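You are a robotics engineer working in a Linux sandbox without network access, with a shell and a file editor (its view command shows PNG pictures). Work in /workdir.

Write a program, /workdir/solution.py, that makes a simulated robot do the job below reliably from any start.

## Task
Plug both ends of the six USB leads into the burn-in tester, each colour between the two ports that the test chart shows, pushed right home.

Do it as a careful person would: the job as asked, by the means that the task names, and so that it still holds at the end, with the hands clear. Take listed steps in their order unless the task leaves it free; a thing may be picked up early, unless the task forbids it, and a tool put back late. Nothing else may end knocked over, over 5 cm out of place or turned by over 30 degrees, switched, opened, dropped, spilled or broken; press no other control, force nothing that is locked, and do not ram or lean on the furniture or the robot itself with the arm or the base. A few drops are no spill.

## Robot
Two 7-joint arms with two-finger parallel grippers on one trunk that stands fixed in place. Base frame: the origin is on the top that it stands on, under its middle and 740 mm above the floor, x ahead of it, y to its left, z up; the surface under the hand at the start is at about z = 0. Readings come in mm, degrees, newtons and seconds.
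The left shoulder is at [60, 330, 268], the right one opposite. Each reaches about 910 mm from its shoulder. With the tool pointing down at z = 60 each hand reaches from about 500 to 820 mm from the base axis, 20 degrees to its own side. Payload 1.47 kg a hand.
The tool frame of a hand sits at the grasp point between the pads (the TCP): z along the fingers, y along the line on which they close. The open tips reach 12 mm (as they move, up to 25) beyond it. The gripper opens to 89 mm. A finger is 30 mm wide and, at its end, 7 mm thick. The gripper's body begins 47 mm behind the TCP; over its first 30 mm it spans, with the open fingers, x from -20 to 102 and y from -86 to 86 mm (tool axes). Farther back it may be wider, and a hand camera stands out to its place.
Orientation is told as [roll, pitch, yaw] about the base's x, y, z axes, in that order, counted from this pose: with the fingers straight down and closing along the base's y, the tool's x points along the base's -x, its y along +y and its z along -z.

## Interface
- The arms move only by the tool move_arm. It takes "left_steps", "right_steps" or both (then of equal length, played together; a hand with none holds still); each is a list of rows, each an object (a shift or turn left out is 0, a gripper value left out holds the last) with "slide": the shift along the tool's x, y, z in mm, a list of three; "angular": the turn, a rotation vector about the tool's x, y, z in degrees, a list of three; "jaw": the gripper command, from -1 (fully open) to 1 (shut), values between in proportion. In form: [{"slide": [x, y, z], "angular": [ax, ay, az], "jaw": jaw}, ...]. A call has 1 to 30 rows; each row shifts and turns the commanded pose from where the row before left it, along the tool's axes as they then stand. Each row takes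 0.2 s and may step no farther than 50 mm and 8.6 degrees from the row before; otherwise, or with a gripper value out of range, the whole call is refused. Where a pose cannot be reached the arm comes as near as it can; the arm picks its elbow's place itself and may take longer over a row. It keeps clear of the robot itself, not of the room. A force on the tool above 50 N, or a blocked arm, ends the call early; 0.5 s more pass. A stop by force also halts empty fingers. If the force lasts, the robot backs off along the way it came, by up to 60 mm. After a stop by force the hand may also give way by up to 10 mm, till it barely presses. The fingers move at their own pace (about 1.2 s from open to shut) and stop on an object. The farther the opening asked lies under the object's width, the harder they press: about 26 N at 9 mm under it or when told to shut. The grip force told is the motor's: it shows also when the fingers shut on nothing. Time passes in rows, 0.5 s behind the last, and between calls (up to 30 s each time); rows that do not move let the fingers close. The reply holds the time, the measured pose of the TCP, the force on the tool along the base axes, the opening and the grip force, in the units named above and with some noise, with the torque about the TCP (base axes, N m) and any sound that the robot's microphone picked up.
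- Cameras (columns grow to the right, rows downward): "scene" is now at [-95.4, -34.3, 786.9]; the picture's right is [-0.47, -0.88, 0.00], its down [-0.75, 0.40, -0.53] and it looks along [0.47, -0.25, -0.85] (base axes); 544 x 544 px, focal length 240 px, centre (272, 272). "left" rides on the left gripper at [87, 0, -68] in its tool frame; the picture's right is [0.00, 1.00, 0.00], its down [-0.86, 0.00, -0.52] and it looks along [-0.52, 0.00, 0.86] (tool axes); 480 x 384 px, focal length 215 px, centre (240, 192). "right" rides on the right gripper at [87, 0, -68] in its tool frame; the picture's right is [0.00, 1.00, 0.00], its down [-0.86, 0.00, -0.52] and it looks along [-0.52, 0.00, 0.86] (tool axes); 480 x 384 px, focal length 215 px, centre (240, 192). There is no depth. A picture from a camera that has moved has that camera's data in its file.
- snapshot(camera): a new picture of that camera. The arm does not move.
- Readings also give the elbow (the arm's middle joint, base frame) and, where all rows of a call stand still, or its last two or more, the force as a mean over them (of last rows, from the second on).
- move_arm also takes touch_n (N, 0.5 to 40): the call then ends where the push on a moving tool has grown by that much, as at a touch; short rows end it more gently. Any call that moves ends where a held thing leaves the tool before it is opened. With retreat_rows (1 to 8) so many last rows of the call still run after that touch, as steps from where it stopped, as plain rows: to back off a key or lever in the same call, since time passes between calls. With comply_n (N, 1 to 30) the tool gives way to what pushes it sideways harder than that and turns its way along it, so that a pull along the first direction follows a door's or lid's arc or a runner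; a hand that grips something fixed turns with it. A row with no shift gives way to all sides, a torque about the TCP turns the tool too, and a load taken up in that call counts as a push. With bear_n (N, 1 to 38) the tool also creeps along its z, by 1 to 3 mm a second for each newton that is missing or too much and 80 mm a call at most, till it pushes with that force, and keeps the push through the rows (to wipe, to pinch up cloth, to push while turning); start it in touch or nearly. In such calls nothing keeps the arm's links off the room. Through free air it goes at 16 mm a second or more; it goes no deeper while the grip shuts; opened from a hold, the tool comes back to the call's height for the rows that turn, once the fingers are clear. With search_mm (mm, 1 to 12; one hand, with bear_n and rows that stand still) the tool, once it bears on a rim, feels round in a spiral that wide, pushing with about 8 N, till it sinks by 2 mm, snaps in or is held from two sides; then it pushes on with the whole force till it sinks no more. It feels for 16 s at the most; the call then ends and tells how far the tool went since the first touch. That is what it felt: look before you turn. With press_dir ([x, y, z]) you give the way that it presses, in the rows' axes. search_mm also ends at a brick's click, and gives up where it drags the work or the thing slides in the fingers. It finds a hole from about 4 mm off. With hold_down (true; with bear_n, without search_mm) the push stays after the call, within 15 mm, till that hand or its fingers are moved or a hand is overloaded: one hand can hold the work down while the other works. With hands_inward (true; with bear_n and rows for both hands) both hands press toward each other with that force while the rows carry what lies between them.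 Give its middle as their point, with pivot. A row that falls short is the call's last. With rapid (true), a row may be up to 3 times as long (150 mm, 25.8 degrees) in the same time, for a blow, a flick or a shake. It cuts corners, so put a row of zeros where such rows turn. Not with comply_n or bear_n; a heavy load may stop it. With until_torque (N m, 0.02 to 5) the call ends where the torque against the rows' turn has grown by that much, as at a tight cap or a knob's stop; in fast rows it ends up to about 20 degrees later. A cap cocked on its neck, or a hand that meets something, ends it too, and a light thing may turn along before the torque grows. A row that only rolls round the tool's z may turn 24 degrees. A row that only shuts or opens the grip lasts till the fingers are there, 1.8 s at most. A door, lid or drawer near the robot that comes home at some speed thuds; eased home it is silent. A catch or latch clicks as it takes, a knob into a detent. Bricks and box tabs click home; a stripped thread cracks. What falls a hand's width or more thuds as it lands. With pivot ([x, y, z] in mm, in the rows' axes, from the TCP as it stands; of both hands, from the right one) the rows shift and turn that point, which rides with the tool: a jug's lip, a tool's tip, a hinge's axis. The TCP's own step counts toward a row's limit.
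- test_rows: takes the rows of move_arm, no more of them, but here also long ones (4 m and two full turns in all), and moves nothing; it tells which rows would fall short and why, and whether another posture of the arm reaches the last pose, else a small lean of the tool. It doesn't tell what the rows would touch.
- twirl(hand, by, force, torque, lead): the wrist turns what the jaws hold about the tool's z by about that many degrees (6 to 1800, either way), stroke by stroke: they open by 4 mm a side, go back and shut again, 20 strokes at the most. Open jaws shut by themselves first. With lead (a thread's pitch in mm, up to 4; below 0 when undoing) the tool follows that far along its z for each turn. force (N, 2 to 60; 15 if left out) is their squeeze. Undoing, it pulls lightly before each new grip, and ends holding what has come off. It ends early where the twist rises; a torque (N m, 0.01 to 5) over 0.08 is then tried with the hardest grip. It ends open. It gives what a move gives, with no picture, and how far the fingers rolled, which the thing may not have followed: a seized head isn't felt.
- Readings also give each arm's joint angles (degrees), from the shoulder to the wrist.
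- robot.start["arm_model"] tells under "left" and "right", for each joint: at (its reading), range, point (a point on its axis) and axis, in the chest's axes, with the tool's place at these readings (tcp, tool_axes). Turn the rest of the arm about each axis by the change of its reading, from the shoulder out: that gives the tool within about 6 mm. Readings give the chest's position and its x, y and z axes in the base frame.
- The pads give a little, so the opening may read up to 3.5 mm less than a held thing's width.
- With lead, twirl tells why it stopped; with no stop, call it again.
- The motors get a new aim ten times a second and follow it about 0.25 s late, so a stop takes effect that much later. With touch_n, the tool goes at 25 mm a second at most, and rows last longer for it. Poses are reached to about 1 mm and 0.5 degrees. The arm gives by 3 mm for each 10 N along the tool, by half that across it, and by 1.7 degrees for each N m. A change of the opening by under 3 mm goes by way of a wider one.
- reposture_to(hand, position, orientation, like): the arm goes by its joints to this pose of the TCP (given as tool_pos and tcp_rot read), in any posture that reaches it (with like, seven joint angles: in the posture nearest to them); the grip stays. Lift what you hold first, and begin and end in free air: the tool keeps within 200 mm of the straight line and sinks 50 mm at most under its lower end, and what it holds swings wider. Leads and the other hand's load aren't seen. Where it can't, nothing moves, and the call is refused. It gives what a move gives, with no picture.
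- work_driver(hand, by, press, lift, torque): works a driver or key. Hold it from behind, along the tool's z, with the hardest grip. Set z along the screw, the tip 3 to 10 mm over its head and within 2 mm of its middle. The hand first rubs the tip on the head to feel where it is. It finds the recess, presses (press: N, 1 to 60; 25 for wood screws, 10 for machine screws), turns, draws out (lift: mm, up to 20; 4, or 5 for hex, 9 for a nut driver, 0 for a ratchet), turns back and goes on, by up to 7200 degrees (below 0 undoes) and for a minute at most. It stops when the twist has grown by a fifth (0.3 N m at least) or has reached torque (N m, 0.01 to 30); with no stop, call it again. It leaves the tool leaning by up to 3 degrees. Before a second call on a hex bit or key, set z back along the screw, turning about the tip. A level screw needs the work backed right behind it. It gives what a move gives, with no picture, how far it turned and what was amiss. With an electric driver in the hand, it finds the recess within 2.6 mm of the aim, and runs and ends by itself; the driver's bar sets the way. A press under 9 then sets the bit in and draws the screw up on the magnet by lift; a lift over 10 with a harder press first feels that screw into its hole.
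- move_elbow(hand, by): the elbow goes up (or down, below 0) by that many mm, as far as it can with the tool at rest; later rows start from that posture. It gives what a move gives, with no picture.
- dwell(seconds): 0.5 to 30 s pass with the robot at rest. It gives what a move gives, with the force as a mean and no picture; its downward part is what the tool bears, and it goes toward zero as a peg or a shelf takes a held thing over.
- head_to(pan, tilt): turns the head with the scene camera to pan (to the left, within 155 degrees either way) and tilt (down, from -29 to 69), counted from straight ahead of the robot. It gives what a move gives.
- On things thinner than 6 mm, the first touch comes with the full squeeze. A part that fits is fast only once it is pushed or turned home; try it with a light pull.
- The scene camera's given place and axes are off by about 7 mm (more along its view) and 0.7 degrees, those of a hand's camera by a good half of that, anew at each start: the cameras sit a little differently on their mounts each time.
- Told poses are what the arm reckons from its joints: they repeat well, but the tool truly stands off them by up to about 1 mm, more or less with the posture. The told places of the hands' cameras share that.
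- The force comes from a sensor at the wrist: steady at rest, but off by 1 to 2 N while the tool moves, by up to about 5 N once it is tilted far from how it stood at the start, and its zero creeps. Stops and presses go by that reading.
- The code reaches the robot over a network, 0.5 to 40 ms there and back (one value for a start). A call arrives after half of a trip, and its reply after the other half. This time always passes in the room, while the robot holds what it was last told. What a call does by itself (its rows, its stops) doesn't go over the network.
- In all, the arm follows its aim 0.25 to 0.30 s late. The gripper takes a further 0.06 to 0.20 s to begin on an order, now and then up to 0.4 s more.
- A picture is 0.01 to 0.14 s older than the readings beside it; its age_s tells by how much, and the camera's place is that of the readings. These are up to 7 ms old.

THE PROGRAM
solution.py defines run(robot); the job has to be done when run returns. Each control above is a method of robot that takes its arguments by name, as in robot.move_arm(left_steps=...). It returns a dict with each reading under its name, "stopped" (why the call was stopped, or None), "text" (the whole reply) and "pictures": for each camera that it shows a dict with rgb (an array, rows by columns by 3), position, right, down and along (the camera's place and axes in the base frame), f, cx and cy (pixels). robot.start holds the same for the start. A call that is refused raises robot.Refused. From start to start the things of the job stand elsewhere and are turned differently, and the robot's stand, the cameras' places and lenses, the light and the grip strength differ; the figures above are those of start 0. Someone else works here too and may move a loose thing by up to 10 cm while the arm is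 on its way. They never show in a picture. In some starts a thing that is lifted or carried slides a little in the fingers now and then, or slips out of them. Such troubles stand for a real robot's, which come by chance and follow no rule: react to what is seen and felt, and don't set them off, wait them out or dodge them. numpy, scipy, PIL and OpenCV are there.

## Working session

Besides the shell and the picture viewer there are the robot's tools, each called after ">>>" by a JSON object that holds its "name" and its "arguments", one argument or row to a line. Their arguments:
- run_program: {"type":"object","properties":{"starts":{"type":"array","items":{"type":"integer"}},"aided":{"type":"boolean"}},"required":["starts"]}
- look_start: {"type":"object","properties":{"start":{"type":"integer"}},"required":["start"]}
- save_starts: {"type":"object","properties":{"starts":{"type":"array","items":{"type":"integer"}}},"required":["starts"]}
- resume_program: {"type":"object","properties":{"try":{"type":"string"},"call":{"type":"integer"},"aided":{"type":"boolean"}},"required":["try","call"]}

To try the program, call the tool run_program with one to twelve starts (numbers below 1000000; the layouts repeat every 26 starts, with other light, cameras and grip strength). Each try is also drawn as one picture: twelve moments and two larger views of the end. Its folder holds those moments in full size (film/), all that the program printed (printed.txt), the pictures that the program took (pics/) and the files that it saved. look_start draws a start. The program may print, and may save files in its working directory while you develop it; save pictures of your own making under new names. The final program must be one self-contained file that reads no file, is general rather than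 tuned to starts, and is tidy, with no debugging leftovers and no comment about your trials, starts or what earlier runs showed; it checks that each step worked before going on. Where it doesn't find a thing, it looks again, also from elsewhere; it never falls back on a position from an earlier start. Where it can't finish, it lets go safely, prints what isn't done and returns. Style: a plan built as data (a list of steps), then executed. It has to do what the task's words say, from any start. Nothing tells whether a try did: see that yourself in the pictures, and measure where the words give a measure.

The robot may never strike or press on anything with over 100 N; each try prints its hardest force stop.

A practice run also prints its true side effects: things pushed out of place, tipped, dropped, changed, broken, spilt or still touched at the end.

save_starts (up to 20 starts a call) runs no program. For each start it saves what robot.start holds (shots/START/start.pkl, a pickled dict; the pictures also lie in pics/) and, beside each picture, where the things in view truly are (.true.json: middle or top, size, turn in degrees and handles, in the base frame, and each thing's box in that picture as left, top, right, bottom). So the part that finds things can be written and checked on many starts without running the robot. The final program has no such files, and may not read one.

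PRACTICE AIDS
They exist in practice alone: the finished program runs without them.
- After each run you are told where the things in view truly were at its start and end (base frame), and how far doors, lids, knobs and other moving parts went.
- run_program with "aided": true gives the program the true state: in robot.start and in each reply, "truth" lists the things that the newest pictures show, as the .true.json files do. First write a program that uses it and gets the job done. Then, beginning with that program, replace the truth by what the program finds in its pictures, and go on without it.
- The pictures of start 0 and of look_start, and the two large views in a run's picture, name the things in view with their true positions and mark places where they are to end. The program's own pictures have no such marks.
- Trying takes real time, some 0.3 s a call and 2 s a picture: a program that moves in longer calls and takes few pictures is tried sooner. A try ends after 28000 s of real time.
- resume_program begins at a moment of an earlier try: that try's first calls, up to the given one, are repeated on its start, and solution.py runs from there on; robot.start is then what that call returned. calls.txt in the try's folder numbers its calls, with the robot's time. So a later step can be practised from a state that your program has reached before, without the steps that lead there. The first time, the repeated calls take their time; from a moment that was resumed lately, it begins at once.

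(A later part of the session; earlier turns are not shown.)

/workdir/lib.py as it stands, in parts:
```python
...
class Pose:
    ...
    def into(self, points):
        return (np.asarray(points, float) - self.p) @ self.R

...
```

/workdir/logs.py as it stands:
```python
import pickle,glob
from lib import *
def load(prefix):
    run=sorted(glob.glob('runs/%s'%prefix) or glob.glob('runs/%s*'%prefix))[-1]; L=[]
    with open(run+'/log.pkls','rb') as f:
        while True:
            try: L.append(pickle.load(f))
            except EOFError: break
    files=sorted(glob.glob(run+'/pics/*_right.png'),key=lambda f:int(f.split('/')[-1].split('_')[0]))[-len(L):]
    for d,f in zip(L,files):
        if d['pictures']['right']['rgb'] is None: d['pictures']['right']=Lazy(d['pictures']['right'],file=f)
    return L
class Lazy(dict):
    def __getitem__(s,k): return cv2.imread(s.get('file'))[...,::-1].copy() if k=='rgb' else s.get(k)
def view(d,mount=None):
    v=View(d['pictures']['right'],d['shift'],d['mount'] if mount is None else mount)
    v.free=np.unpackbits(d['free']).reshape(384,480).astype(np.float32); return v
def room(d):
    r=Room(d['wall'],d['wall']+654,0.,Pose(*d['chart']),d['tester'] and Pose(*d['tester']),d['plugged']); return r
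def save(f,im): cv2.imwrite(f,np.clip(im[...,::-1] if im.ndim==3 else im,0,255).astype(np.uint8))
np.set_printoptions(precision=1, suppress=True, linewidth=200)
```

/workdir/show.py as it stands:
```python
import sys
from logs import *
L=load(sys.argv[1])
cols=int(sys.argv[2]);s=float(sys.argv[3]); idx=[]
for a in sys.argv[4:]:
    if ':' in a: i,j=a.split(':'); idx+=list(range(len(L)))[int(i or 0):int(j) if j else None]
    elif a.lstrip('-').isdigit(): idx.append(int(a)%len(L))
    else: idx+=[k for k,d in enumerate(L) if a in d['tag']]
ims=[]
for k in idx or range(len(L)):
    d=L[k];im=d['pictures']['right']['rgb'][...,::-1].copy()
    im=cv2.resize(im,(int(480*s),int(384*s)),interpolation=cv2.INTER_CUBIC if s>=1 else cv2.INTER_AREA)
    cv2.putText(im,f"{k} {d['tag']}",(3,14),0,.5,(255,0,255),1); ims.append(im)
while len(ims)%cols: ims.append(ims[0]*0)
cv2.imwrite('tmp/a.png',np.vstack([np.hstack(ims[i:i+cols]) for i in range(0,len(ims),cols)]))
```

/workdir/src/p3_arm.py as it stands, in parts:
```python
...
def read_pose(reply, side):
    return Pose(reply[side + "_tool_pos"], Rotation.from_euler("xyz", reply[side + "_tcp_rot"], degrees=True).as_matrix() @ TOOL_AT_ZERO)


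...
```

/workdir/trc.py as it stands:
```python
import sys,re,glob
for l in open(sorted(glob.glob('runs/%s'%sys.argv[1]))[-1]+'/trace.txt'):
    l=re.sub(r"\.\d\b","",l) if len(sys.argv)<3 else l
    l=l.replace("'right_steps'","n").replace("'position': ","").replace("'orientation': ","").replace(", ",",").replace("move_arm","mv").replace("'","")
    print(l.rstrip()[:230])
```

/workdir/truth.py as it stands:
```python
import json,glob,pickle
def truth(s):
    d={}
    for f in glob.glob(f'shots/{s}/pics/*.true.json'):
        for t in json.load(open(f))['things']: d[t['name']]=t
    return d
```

>>> {"name": "run_program", "arguments": {
  "starts": [7,10,33],
  "aided": true
}}

```text
start 7: the program crashed; ended at 336 s after 230 calls; force stops 0; side effects: lt white a is still touched; lt white c is still touched; lt white lead is still touched; picture: runs/020_start7/film.png
truly, at the start (base frame, mm): red usb lead middle [326.0, -18.0, 2.0]; red wide plug middle [467.0, -5.0, 4.0], turned -88.0 degrees; red slim plug middle [186.0, -27.0, 4.0], turned -88.0 degrees; yellow usb lead middle [337.0, -379.0, 4.0]; yellow wide plug middle [476.0, -407.0, 4.0], turned -100.0 degrees; yellow slim plug middle [200.0, -364.0, 4.0], turned -90.0 degrees; green usb lead middle [256.0, 25.0, 2.0]; green wide plug middle [392.0, 65.0, 4.0], turned -73.0 degrees; green slim plug middle [122.0, -16.0, 4.0], turned -73.0 degrees; blue usb lead middle [449.0, -468.0, 2.0]; blue wide plug middle [591.0, -463.0, 4.0], turned -88.0 degrees; blue slim plug middle [310.0, -472.0, 4.0], turned -88.0 degrees; white usb lead middle [369.0, -24.0, 3.0]; white wide plug middle [506.0, -57.0, 4.0], turned -97.0 degrees; white slim plug middle [237.0, 19.0, 6.0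], turned -109.0 degrees; black usb lead middle [391.0, -381.0, 2.0]
truly, at the end (base frame, mm): red usb lead middle [418.0, -170.0, 130.0]; red wide plug middle [435.0, -126.0, 57.0], turned -99.0 degrees; red slim plug middle [374.0, -192.0, 58.0], turned -100.0 degrees; yellow usb lead middle [337.0, -379.0, 4.0]; yellow wide plug middle [476.0, -407.0, 4.0], turned -100.0 degrees; yellow slim plug middle [200.0, -364.0, 4.0], turned -90.0 degrees; green usb lead middle [407.0, -244.0, 131.0]; green wide plug middle [422.0, -201.0, 58.0], turned -98.0 degrees; green slim plug middle [360.0, -267.0, 59.0], turned -99.0 degrees; blue usb lead middle [449.0, -468.0, 2.0]; blue wide plug middle [591.0, -463.0, 4.0], turned -88.0 degrees; blue slim plug middle [310.0, -472.0, 4.0], turned -88.0 degrees; white usb lead middle [437.0, -255.0, 371.0]; white wide plug middle [436.0, -260.0, 229.0], turned -51.0 degrees; white slim plug middle [403.0, -271.0, 441.0], turned -61.0 degrees; black usb lead middle [391.0, -381.0, 2.0]
SURVEY 48
green pick 180 w 12.5 call 63
  give err [ 0.2 -0.1  1.5] dtilt -0 7.0 call 77
  hang [  48.2   -1.8 -209. ] twist 4 3
  fit 0.53 err [-1.3  0.3 -1.6] dtilt -1 call 85
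  took 22 17.6 err [-1.4 -0.1 -0.7] dtilt -2
  insert wide 1.0 12.6 12.6 ['snap'] off [0.1 0.6] err [-2.1  0.5 -0.9] dtilt 2 F [ 0.2 -0.   0.1] call 95
   z [422.0, -201.0, 58.0]
  back 15 1 12.5 err [ 0.1 -0.2 -0.1] dtilt 1 [ 25.  -8.   0. 115.  -2.  93.  -5.] call 106
  insert slim 0.5 5.2 5.2 ['snap'] off [-0.3  1.5] err [0.6 0.7 0.6] dtilt 1 F [ 0.1 -0.1  0. ] call 114
   z [360.0, -267.0, 59.0]
red pick 180 w 12.5 call 134
  give err [ 0.7 -0.6  0.7] dtilt 0 6.6 call 144
  hang [  58.9    6.8 -202. ] twist 11 1
  fit 0.52 err [-1.9  1.3  0.6] dtilt -1 call 153
  took 22 16.0 err [-1.8  0.2 -1.1] dtilt 1
  insert wide 4.2 4.2 12.3 ['snap'] off [0.2 1. ] err [-1.5 -0.6 -0.2] dtilt 1 F [-0.1 -0.1  0.1] call 163
   z [435.0, -126.0, 57.0]
  back 15 1 12.5 err [ 0.4 -2.1  0.3] dtilt -0 [ 33.   2.   0. 104.  -1.  94.  -3.] call 176
  insert slim 0.2 6.1 6.1 ['snap'] off [-1.  0.] err [-0.1  0.1 -0.3] dtilt 1 F [-0.1 -0.2  0.1] call 184
   z [374.0, -192.0, 58.0]
white pick 180 w 12.5 call 204
  give err [-0.6 -0.   1.3] dtilt 2 7.0 call 216
  hang [  56.1    1.9 -206. ] twist 11 2
  fit 0.13 err [-0.6  1.  -0. ] dtilt -2 call 225
  took 22 0.0 err [ -1.2  -2.3 -18.4] dtilt 2
Traceback (most recent call last):
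  File "solution.py", line 1417, in run
    TAG[0]=c+' hang'; held=take_hanging(b,c)
                           ~~~~~~~~~~~~^^^^^
  File "solution.py", line 1374, in take_hanging
    if abs(w-16)>2: raise Trouble('bad grip')
                    ^^^^^^^^^^^^^^^^^^^^^^^^^
<run_path>.Trouble: bad grip

start 10: the program ran to its end; ended at 469 s after 307 calls; force stops 0; side effects: none; picture: runs/020_start10/film.png
truly, at the start (base frame, mm): red usb lead middle [326.0, -16.0, 2.0]; red wide plug middle [468.0, -19.0, 4.0], turned -88.0 degrees; red slim plug middle [189.0, 4.0, 4.0], turned -101.0 degrees; yellow usb lead middle [300.0, -389.0, 2.0]; yellow wide plug middle [442.0, -397.0, 4.0], turned -94.0 degrees; green usb lead middle [350.0, 65.0, 2.0]; green wide plug middle [492.0, 79.0, 4.0], turned -84.0 degrees; green slim plug middle [211.0, 51.0, 4.0], turned -84.0 degrees; blue usb lead middle [382.0, -434.0, 2.0]; blue wide plug middle [525.0, -435.0, 4.0], turned -90.0 degrees; white usb lead middle [393.0, -6.0, 3.0]; white wide plug middle [535.0, 1.0, 4.0], turned -90.0 degrees; white slim plug middle [258.0, -35.0, 4.0], turned -71.0 degrees; black usb lead middle [443.0, -379.0, 2.0]; black wide plug middle [584.0, -394.0, 4.0], turned -96.0 degrees; black slim plug middle [304.0, -365.0, 4.0], turned -96.0 degrees
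truly, at the end (base frame, mm): red usb lead middle [331.0, -134.0, 127.0]; red wide plug middle [310.0, -95.0, 57.0], turned -56.0 degrees; yellow usb lead middle [300.0, -389.0, 2.0]; yellow wide plug middle [442.0, -397.0, 4.0], turned -94.0 degrees; yellow slim plug middle [161.0, -380.0, 4.0], turned -94.0 degrees; green usb lead middle [350.0, 65.0, 2.0]; green wide plug middle [492.0, 79.0, 4.0], turned -84.0 degrees; green slim plug middle [211.0, 51.0, 4.0], turned -84.0 degrees; blue usb lead middle [337.0, -156.0, 131.0]; white usb lead middle [379.0, -4.0, 2.0]; white wide plug middle [521.0, 0.0, 4.0], turned -91.0 degrees; white slim plug middle [245.0, -35.0, 4.0], turned -70.0 degrees; black usb lead middle [379.0, -214.0, 124.0]; black wide plug middle [414.0, -254.0, 58.0], turned -57.0 degrees; burn-in tester middle [342.0, -188.0, 25.0], turned -57.0 degrees
SURVEY 61
  NOWAY green no grasp
red pick 180 w 12.2 call 81
  give err [0.9 1.1 0.7] dtilt 0 6.8 call 93
  hang [  54.8   -1.8 -205. ] twist 12 2
  fit 0.56 err [-0.8  0.1 -0.3] dtilt -1 call 99
  took 22 16.0 err [-0.7 -0.6 -1. ] dtilt 2
  insert wide 3.7 3.7 11.0 ['snap'] off [0.6 0.7] err [-0.6 -1.1 -0.4] dtilt 1 F [ 0.1 -1.  -0.1] call 109
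   z [310.0, -95.0, 57.0]
  back 5 1 12.2 err [ 1.2  1.2 -0.3] dtilt -0 [ 17. -10.  12. 119.   4. 101.   4.] call 122
  insert slim 0.1 5.2 5.2 ['snap'] off [-0.2  0.6] err [ 0.7 -0.2 -0. ] dtilt 1 F [-0.1 -0.1 -0. ] call 130
   z [311.0, -185.0, 58.0]
  NOWAY white no grasp
blue pick 180 w 12.9 call 162
  give err [2.1 1.1 0.8] dtilt 1 7.1 call 172
  hang [  54.6   -4.8 -203. ] twist -2 2
  fit 0.49 err [-1.3 -0.8 -0.8] dtilt -2 call 178
  took 22 16.0 err [-1.3 -0.6 -0.8] dtilt -1
  insert wide 1.3 11.2 11.2 ['snap'] off [0.8 0.6] err [-1.  -0.7 -0.7] dtilt 2 F [ 0.1 -0.7  0.1] call 188
   z [372.0, -190.0, 58.0]
  back 5 1 12.2 err [1.5 0.9 0.1] dtilt -0 [ 16.  -7.   7. 116.  -1. 101.  -3.] call 199
  insert slim -0.3 5.2 5.2 ['snap'] off [-0.5 -0. ] err [ 1.   0.1 -0. ] dtilt 1 F [-0.2 -0.1  0.1] call 207
   z [291.0, -153.0, 58.0]
black pick 180 w 12.2 call 233
  give err [ 195.5  137.9 -389.5] dtilt 10 7.1 call 255
  hang [  51.3   17.8 -204. ] twist 42 1
  fit 0.55 err [-1.1 -0.5  0.6] dtilt -3 call 261
  took 22 16.0 err [-1.1  0.1  0.6] dtilt -2
  insert wide 2.3 11.8 11.8 ['snap'] off [0.7 0.5] err [-1.  -1.2 -0.6] dtilt 1 F [ 0.2 -1.   0.1] call 271
   z [414.0, -254.0, 58.0]
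  back 5 1 12.2 err [261.6  43.6 -57.2] dtilt 55 [ 18.  -4.  -3. 112.  -6. 101. -12.] call 282
  insert slim -0.9 5.2 5.2 ['snap'] off [ 0.  -0.2] err [1.  0.6 0.8] dtilt 1 F [-0.3 -0.2  0.3] call 290
   z [332.0, -217.0, 58.0]
  NOWAY yellow no grasp

start 33: the program crashed; ended at 239 s after 158 calls; force stops 1, the hardest at 64 N; side effects: lt chart is still touched; picture: runs/020_start33/film.png
truly, at the start (base frame, mm): red usb lead middle [326.0, -18.0, 2.0]; red wide plug middle [467.0, -5.0, 4.0], turned -88.0 degrees; red slim plug middle [186.0, -27.0, 4.0], turned -88.0 degrees; yellow usb lead middle [337.0, -379.0, 4.0]; yellow wide plug middle [476.0, -407.0, 4.0], turned -100.0 degrees; yellow slim plug middle [200.0, -364.0, 4.0], turned -90.0 degrees; green usb lead middle [256.0, 25.0, 2.0]; green wide plug middle [392.0, 65.0, 4.0], turned -73.0 degrees; green slim plug middle [122.0, -16.0, 4.0], turned -73.0 degrees; blue usb lead middle [449.0, -468.0, 2.0]; blue wide plug middle [591.0, -463.0, 4.0], turned -88.0 degrees; blue slim plug middle [310.0, -472.0, 4.0], turned -88.0 degrees; white usb lead middle [369.0, -24.0, 3.0]; white wide plug middle [506.0, -57.0, 4.0], turned -97.0 degrees; black usb lead middle [391.0, -381.0, 2.0]; black wide plug middle [529.0, -346.0, 4.0], turned -79.0 degrees
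truly, at the end (base frame, mm): red usb lead middle [483.0, -212.0, 30.0]; red wide plug middle [539.0, -114.0, 8.0], turned 174.0 degrees; red slim plug middle [398.0, -181.0, 57.0], turned -172.0 degrees; yellow usb lead middle [337.0, -379.0, 4.0]; yellow wide plug middle [476.0, -407.0, 4.0], turned -100.0 degrees; green usb lead middle [410.0, -247.0, 128.0]; green wide plug middle [421.0, -201.0, 57.0], turned -100.0 degrees; blue usb lead middle [449.0, -468.0, 2.0]; blue wide plug middle [591.0, -463.0, 4.0], turned -88.0 degrees; white usb lead middle [356.0, -29.0, 2.0]; white wide plug middle [496.0, -54.0, 4.0], turned -98.0 degrees; white slim plug middle [220.0, 2.0, 4.0], turned -104.0 degrees; black usb lead middle [391.0, -381.0, 2.0]; black wide plug middle [529.0, -346.0, 4.0], turned -79.0 degrees; test chart middle [710.0, -202.0, 137.0], turned -90.0 degrees; burn-in tester middle [394.0, -215.0, 25.0], turned -100.0 degrees
SURVEY 48
green pick 180 w 12.4 call 63
  give err [-0.2  0.6  1.6] dtilt 7 7.6 call 77
  hang [  57.   -3. -209.] twist 2 3
  fit 0.61 err [-1.6  0.1 -0.2] dtilt -1 call 85
  took 22 16.0 err [-1.6 -0.3 -0.2] dtilt -2
  insert wide 3.5 3.5 11.7 ['snap'] off [0.4 0.1] err [-2.1 -0.5 -0.5] dtilt 1 F [ 0.3 -0.4  0. ] call 95
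   z [421.0, -201.0, 57.0]
  back 15 1 12.4 err [ 0.6  0.1 -2.9] dtilt 1 [ 26.  -7.  -0. 114.  -2.  93.  -5.] call 108
  insert slim -1.3 5.8 5.8 ['snap'] off [-0.4  2.7] err [ 0.8  0.5 -2.9] dtilt 1 F [ 0.2 -0.1  0.3] call 116
   z [361.0, -267.0, 58.0]
red pick 180 w 12.4 call 138
  STOP 222 move_arm stopped in row 1 (left hand): the held thing left the tool; the commanded pose is now the measured one [443.2, -123.1, 452.9] [34, -29, -6, 118, 3, 61, -13] [0.5, -0.3, 0.3]
  give err [ 0.1  0.3 -0.4] dtilt 9 0.0 call 148
  hang [  95.2  -16.2 -427. ] twist -135 90
  fit 0.64 err [ 1.6  4.5 -0.1] dtilt 5 call 157
  STOP 239 move_arm stopped in row 11 (right hand): the force on the tool passed its limit at 64 N (the readings are from after the stop); the commanded pose is now the m [586.8, -119.4, 111.6] [-3, 44, 9, 84, 44, 82, -55] [-3.6, -0.3, 6.0]
Traceback (most recent call last):
  File "solution.py", line 1417, in run
    TAG[0]=c+' hang'; held=take_hanging(b,c)
                           ~~~~~~~~~~~~^^^^^
  File "solution.py", line 1372, in take_hanging
    arm.move(plug@Pose((0,0,35))@G); arm.move(plug@G,mm=10,settle=2); arm.look(); w=arm.grip(0); held=squared(arm.pose.inverse()@plug); arm.look()
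    ~~~~~~~~^^^^^^^^^^^^^^^^^^^^^^^
  File "solution.py", line 470, in move
    raise Trouble(f"the arm fell short of its way ({stopped or 'out of reach'})")
<run_path>.Trouble: the arm fell short of its way (stopped in row 11 (right hand): the force on the tool passed its limit at 64 N (the readings are from after the stop); the commanded pose is now the measured one)
```

```bash
cd /workdir; export OMP_NUM_THREADS=1 OPENBLAS_NUM_THREADS=1; python show.py 020_start10 4 0.8 "black back" "black slim" end "black hang"; python trc.py 020_start33 | sed -n '/red pick/,$p' | tail -22 | head -17 | cut -c1-200; grep -n "left the tool" runs/020_start33/calls.txt runs/020_start33/trace.txt | cut -c1-600
```

```text
133 198 red pick mv {n: 7} -> [202,-26,84] [0,-0,-179] q [32,-12,34,155,12,36,55] F [0.52,-0.05,0.14] w 21
134 199 red pick mv {n: 4} -> [202,-27,46] [0,-0,-179] q [30,-4,36,156,5,28,60] F [0.51,-0.14,0.09] w 21
136 202 red pick mv {n: 9,touch_n: 3} -> [202,-26,25] [0,-0,-179] q [29,2,36,156,-2,23,66] F [0,-0,1] w 21  stopped in row 9 (right hand): the force on the tool changed by as much as was asked; the co
137 202 red pick mv {n: 1} -> [202,-26,26] [0,-0,-179] q [29,1,36,156,-2,23,65] F [0,-0,0] w 21
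138 203 red pick mv {n: 1} -> [202,-26,26] [0,-0,-179] q [29,1,36,156,-2,23,65] F [0.35,-0.27,0.21] w 12
139 206 red pick mv {n: 8} -> [202,-26,227] [0,-0,-179] q [34,-30,28,142,14,66,51] F [0,-0,0] w 12
140 208 red give mv {n: 10} -> [425,-133,486] [-0,29,-140] q [34,-30,-6,113,3,68,-12] F [0.44,-0.47,0.42] w 12
141 209 red give mv {n: 3} -> [440,-120,451] [-0,29,-140] q [34,-28,-6,118,3,62,-12] F [0,-0,0] w 12
142 211 red give reposture_to {[320,-3,510],[-90,0,39],like: [49,-43,3,160,3,-26,-91]} -> [440,-120,452] [-0,29,-140] q [34,-28,-6,118,3,62,-12] F [0,-0,0] w 12 L [320,-3,509] [-1,-0,-1] 24 [48,-44,4,
143 213 red give mv {left_steps: 6} -> [440,-120,451] [-0,29,-140] q [34,-28,-6,118,3,62,-12] F [0,-0,-0] w 12 L [392,-87,415] [-1,-0,-1] 24 [33,-7,19,150,1,-53,-118]
144 215 red give mv {left_steps: 4} -> [444,-125,451] [0,29,-140] q [33,-28,-6,118,3,61,-13] F [7,-8,-1] w 12 L [414,-117,415] [-8,7,-0] 26 [33,0,20,142,3,-52,-122]
146 220 red give mv {left_steps: 1} -> [445,-127,451] [0,29,-140] q [33,-28,-6,118,3,61,-13] F [9.56,-10.21,-1.18] w 12 L [413,-116,416] [-10,9,0] 0 [33,0,20,142,3,-53,-122]
147 221 red give mv {n: 1} -> [443,-123,452] [0,29,-140] q [34,-29,-6,118,3,61,-13] F [6.79,-7.07,-0.14] w 27  stopped in row 1 (left hand): the held thing left the tool; the commanded pose is now the
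148 223 red give mv {n: 5} -> [487,-86,487] [0,29,-140] q [34,-16,-5,102,4,65,-12] F [0,-0,0] w 27 thud,thud
149 225 red hang mv {left_steps: 5} -> [487,-86,487] [0,29,-140] q [34,-16,-5,102,4,64,-12] F [0,-0,0] w 27 L [437,-152,426] [-1,-0,-1] 0 [35,6,19,133,4,-49,-150]
150 226 red hang mv {n: 2} -> [477,-92,487] [0,30,-140] q [34,-19,-5,104,4,64,-12] F [0,-0,0] w 27
151 228 red hang reposture_to {[402,167,515],[7,38,-104],like: [46,0,6,85,7,56,-21]} -> [403,165,516] [7,38,-105] q [45,0,8,85,8,56,-22] F [0,-0,0] w 27
runs/020_start33/trace.txt:109:147 221.9 red give move_arm {'right_steps': 1} -> [443.2, -123.1, 452.9] [0.4, 29.9, -140.5] q [34, -29, -6, 118, 3, 61, -13] F [6.79, -7.07, -0.14] w 27.6  stopped in row 1 (left hand): the held thing left the tool; the commanded pose is now the measured one 
```

View /workdir/tmp/a.png

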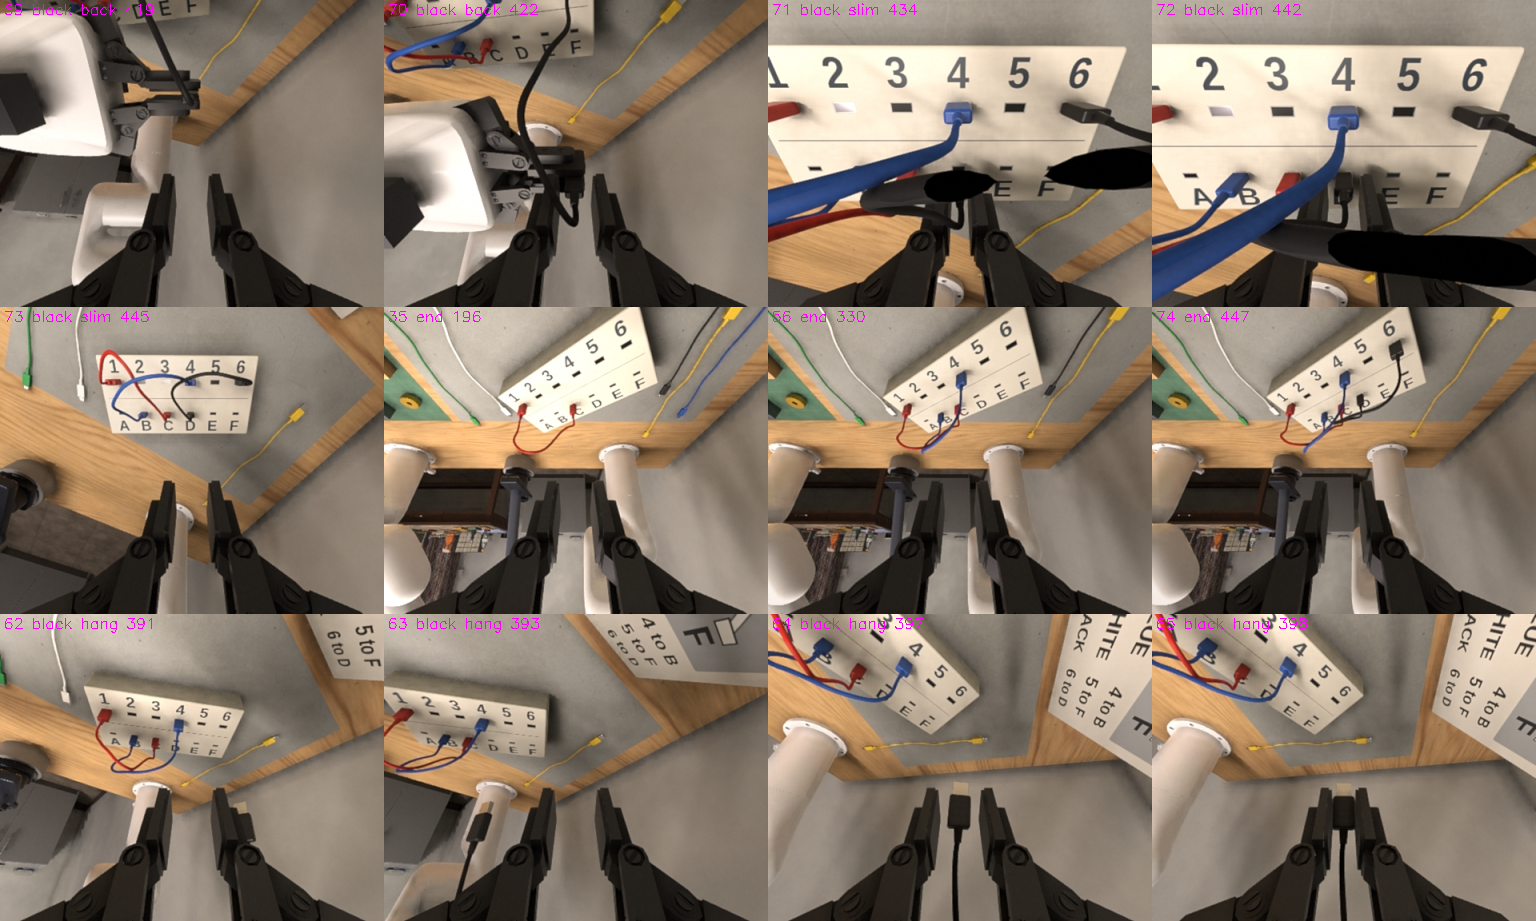

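```bash
cd /workdir; export OMP_NUM_THREADS=1 OPENBLAS_NUM_THREADS=1; python show.py 020_start33 4 0.8 "give" "red hang"; cp tmp/a.png tmp/b.png; python show.py 020_start7 4 0.8 "white hang"; python -c "
import cv2,numpy as np
cv2.imwrite('tmp/a.png',np.vstack([cv2.imread('tmp/b.png'),cv2.imread('tmp/a.png')]))"; python trc.py 020_start33 1 | grep "green give" | tail -6 | cut -c1-230;  python trc.py 020_start7 1 | tail -5 | cut -c1-200
```

```text
71 111.6 green give reposture_to {[289.7,-25.7,510.0],[-90.0,0.0,34.3],like: [55.0,-43.8,3.4,160.0,3.9,-26.2,-91.1]} -> [428.6,-196.1,452.7] [0.0,30.2,-145.8] q [15,-36,0,123,11,65,-22] F [0.2,0.0,-0.1] w 12.4 L [289.4,-26.1,509.9
72 113.3 green give mv {left_steps: 6} -> [428.7,-196.1,452.7] [0.0,30.2,-145.8] q [15,-36,0,123,11,65,-22] F [0.2,-0.1,-0.2] w 12.4 L [382.7,-158.8,414.3] [-0.7,-0.2,-1.6] 23.6 [40,3,18,139,2,-52,-122]
73 114.7 green give mv {left_steps: 4} -> [428.7,-196.1,452.7] [0.0,30.2,-145.8] q [15,-36,0,123,11,65,-22] F [0.1,-0.2,0.0] w 12.4 L [404.6,-192.1,414.6] [-0.9,-0.1,-1.5] 23.6 [41,10,18,130,3,-50,-125]
75 116.0 green give mv {left_steps: 1} -> [429.1,-195.6,451.8] [0.0,30.5,-145.8] q [15,-36,0,124,11,64,-22] F [0.9,0.59,-1.94] w 12.4 L [403.4,-193.0,417.2] [-2.1,-1.7,1.7] 7.6 [41,10,18,130,3,-50,-125]
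76 117.2 green give mv {n: 1} -> [428.7,-196.4,452.9] [0.3,30.1,-145.6] q [15,-36,0,123,11,65,-22] F [0.42,0.31,-0.92] w 27.6
77 118.7 green give mv {n: 5} -> [477.0,-163.5,487.1] [0.3,29.9,-145.6] q [15,-24,2,109,10,67,-19] F [0.2,-0.1,0.1] w 27.6
222 329.4 white hang mv {n: 3} -> [441.9,-164.9,256.1] [-0.3,-21.9,-138.8] q [19,6,8,103,-6,92,-13] F [-0.29,-0.16,-0.08] w 27.7
224 331.1 white hang mv {n: 6} -> [527.8,-262.8,255.9] [-0.2,-21.9,-138.8] q [17,16,-4,91,-9,93,-27] F [0.1,-0.33,-0.04] w 27.7
226 332.5 white hang mv {n: 3} -> [482.1,-208.7,256.8] [3.5,-19.6,-136.1] q [22,7,-1,103,-10,88,-21] F [-0.4,-0.3,-0.1] w 27.7
227 334.3 white hang mv {n: 6} -> [457.3,-233.3,255.2] [3.4,-19.6,-136.1] q [21,1,-1,110,-11,86,-22] F [-0.34,-0.1,-0.11] w 27.7
229 335.6 white hang mv {n: 1} -> [457.3,-233.3,255.2] [3.4,-19.6,-136.1] q [21,1,-1,110,-11,86,-22] F [-0.27,-0.08,-0.19] w 0.0
```

View /workdir/tmp/a.png

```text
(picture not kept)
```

```bash
cd /workdir; export OMP_NUM_THREADS=1 OPENBLAS_NUM_THREADS=1; ls runs | tail -4; python - <<'E'
from logs import *
ims=[]
for run,tags in (('020_start7',['white hang']),('020_start33',['red pick','red give','green give'])):
    L=load(run)
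    for i,d in enumerate(L):
        if any(t in d['tag'] for t in tags):
            c=d['tag'].split()[0]; P=read_pose(d['reply'],'right'); k='wide' if 'hang' in d['tag'] else 'slim'
            for t in d['truth'] or []:
                if t['name']==f'{c} {k} plug': print(i,d['tag'],P.into(t['centre']),t['centre'],t['yaw'],t['tilt'])
            if i in (58,59,36,37,19,57): ims.append(cv2.resize(np.clip(d['pictures']['right']['rgb'][190:340,165:315]*1.8,0,255),None,fx=3,fy=3,interpolation=cv2.INTER_CUBIC))
print(t)
save('tmp/a.png',np.vstack([np.hstack(ims[:3]),np.hstack(ims[3:6])]))
E
```

```text
019_start7
020_start10
020_start33
020_start7
56 white hang 329 [-35.3  63.9  43.1] [447.0, -245.0, 229.0] -50.0 2
57 white hang 331 [-35.5 -66.5  43.5] [447.0, -245.0, 229.0] -50.0 2
58 white hang 334 [-14.2  -1.3  33.9] [440.0, -251.0, 228.0] -51.0 2
59 white hang 335 [-23.1   2.3  36.2] [436.0, -260.0, 229.0] -51.0 6
19 green give 114 [-16.1   0.6  22.7] [427.0, -198.0, 425.0] -56.0 67
33 red pick 187 [40.5 -5.  97.1] [186.0, -27.0, 4.0] -88.0 90
34 red pick 190 [75.2 61.5 88.8] [186.0, -27.0, 4.0] -88.0 90
35 red pick 194 [ 73.1 -72.2  88.6] [186.0, -27.0, 4.0] -88.0 90
36 red pick 199 [-16.1  -0.5  42.9] [186.0, -27.0, 4.0] -88.0 90
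37 red give 215 [-15.4   0.3  24.6] [444.0, -127.0, 422.0] -52.0 69
{'name': 'burn-in tester', 'centre': [394.0, -215.0, 25.0], 'size': [240.0, 120.0, 50.0], 'yaw': -100.0, 'tilt': 0, 'foot_top_z': [0.0, 50.0]}
```

View /workdir/tmp/a.png

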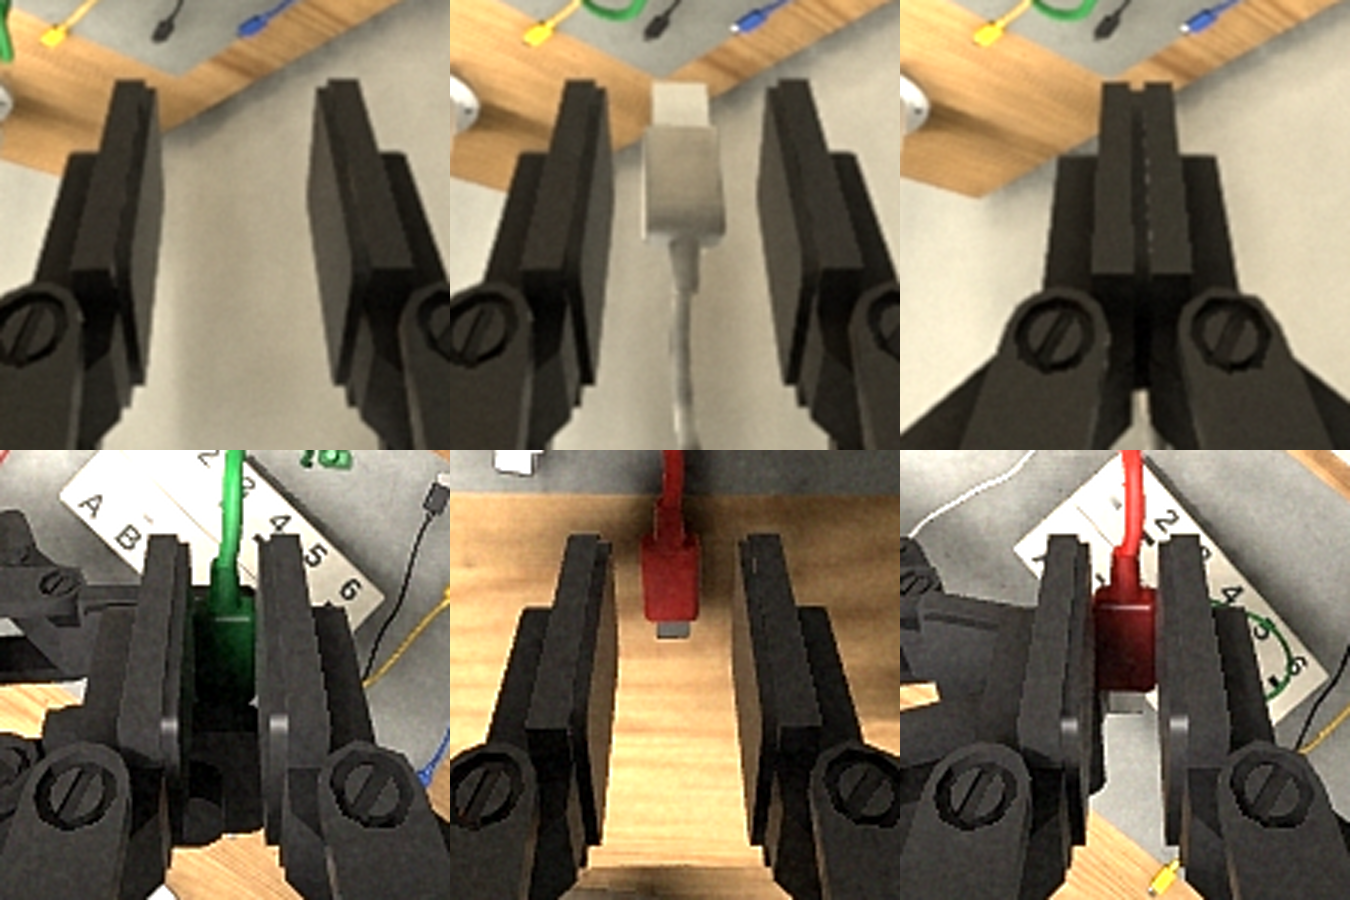

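```bash
cd /workdir; export OMP_NUM_THREADS=1 OPENBLAS_NUM_THREADS=1
python layouts.py; python t_leads.py 013_ | cut -c1-130
```

```text
runs/013_start0 2.9 1/0 1/0 1/-1 2/-1 1/0 0/0 0/0 1/-2 3/0 2/-3 1/-1 0/-3
runs/013_start1 2.8 1/0 1/-8 0/-2 2/1 2/0 1/0 1/-6 0/-1 1/-1 2/-1 271/-175 269/160
runs/013_start10 2.9 2/-2 1/-1 1/3 1/-1 2/-4 1/-6 1/0 1/0 1/0 1/-3 1/-6 3/2
runs/013_start11 2.8 1/-1 1/-1 0/0 0/-4 1/-1 1/-2 1/2 2/-3 4/-2 0/0 4/-13 ?
runs/013_start2 2.7 0/-1 2/-3 1/-1 2/-2 1/2 0/-1 1/-1 1/-1 1/0 1/-3 2/-6 2/2
runs/013_start3 2.7 1/-3 1/-4 1/-2 3/0 1/2 3/0 1/-3 1/1 2/-5 0/-2 4/-11 19/-2
runs/013_start4 2.6 1/1 0/1 2/-3 1/1 1/1 1/1 1/0 1/-1 2/-2 2/-3 5/-14 8/2
runs/013_start5 2.8 1/-2 0/-1 1/-4 1/0 1/-2 0/-2 2/-2 2/-2 1/-2 2/0 4/-10 1/-3
runs/013_start7 2.8 1/-2 1/-2 2/-4 2/0 2/-1 1/-2 1/-2 0/-2 1/0 3/0 270/-174 269/163
runs/013_start8 2.6 1/1 1/0 1/-2 1/1 1/-1 0/-4 0/0 0/-1 0/2 2/-2 3/-11 2/-5
runs/013_start9 2.7 0/0 1/0 1/-2 2/-3 1/0 3/-2 1/0 1/-1 0/-3 0/1 1/-6 1/1
```

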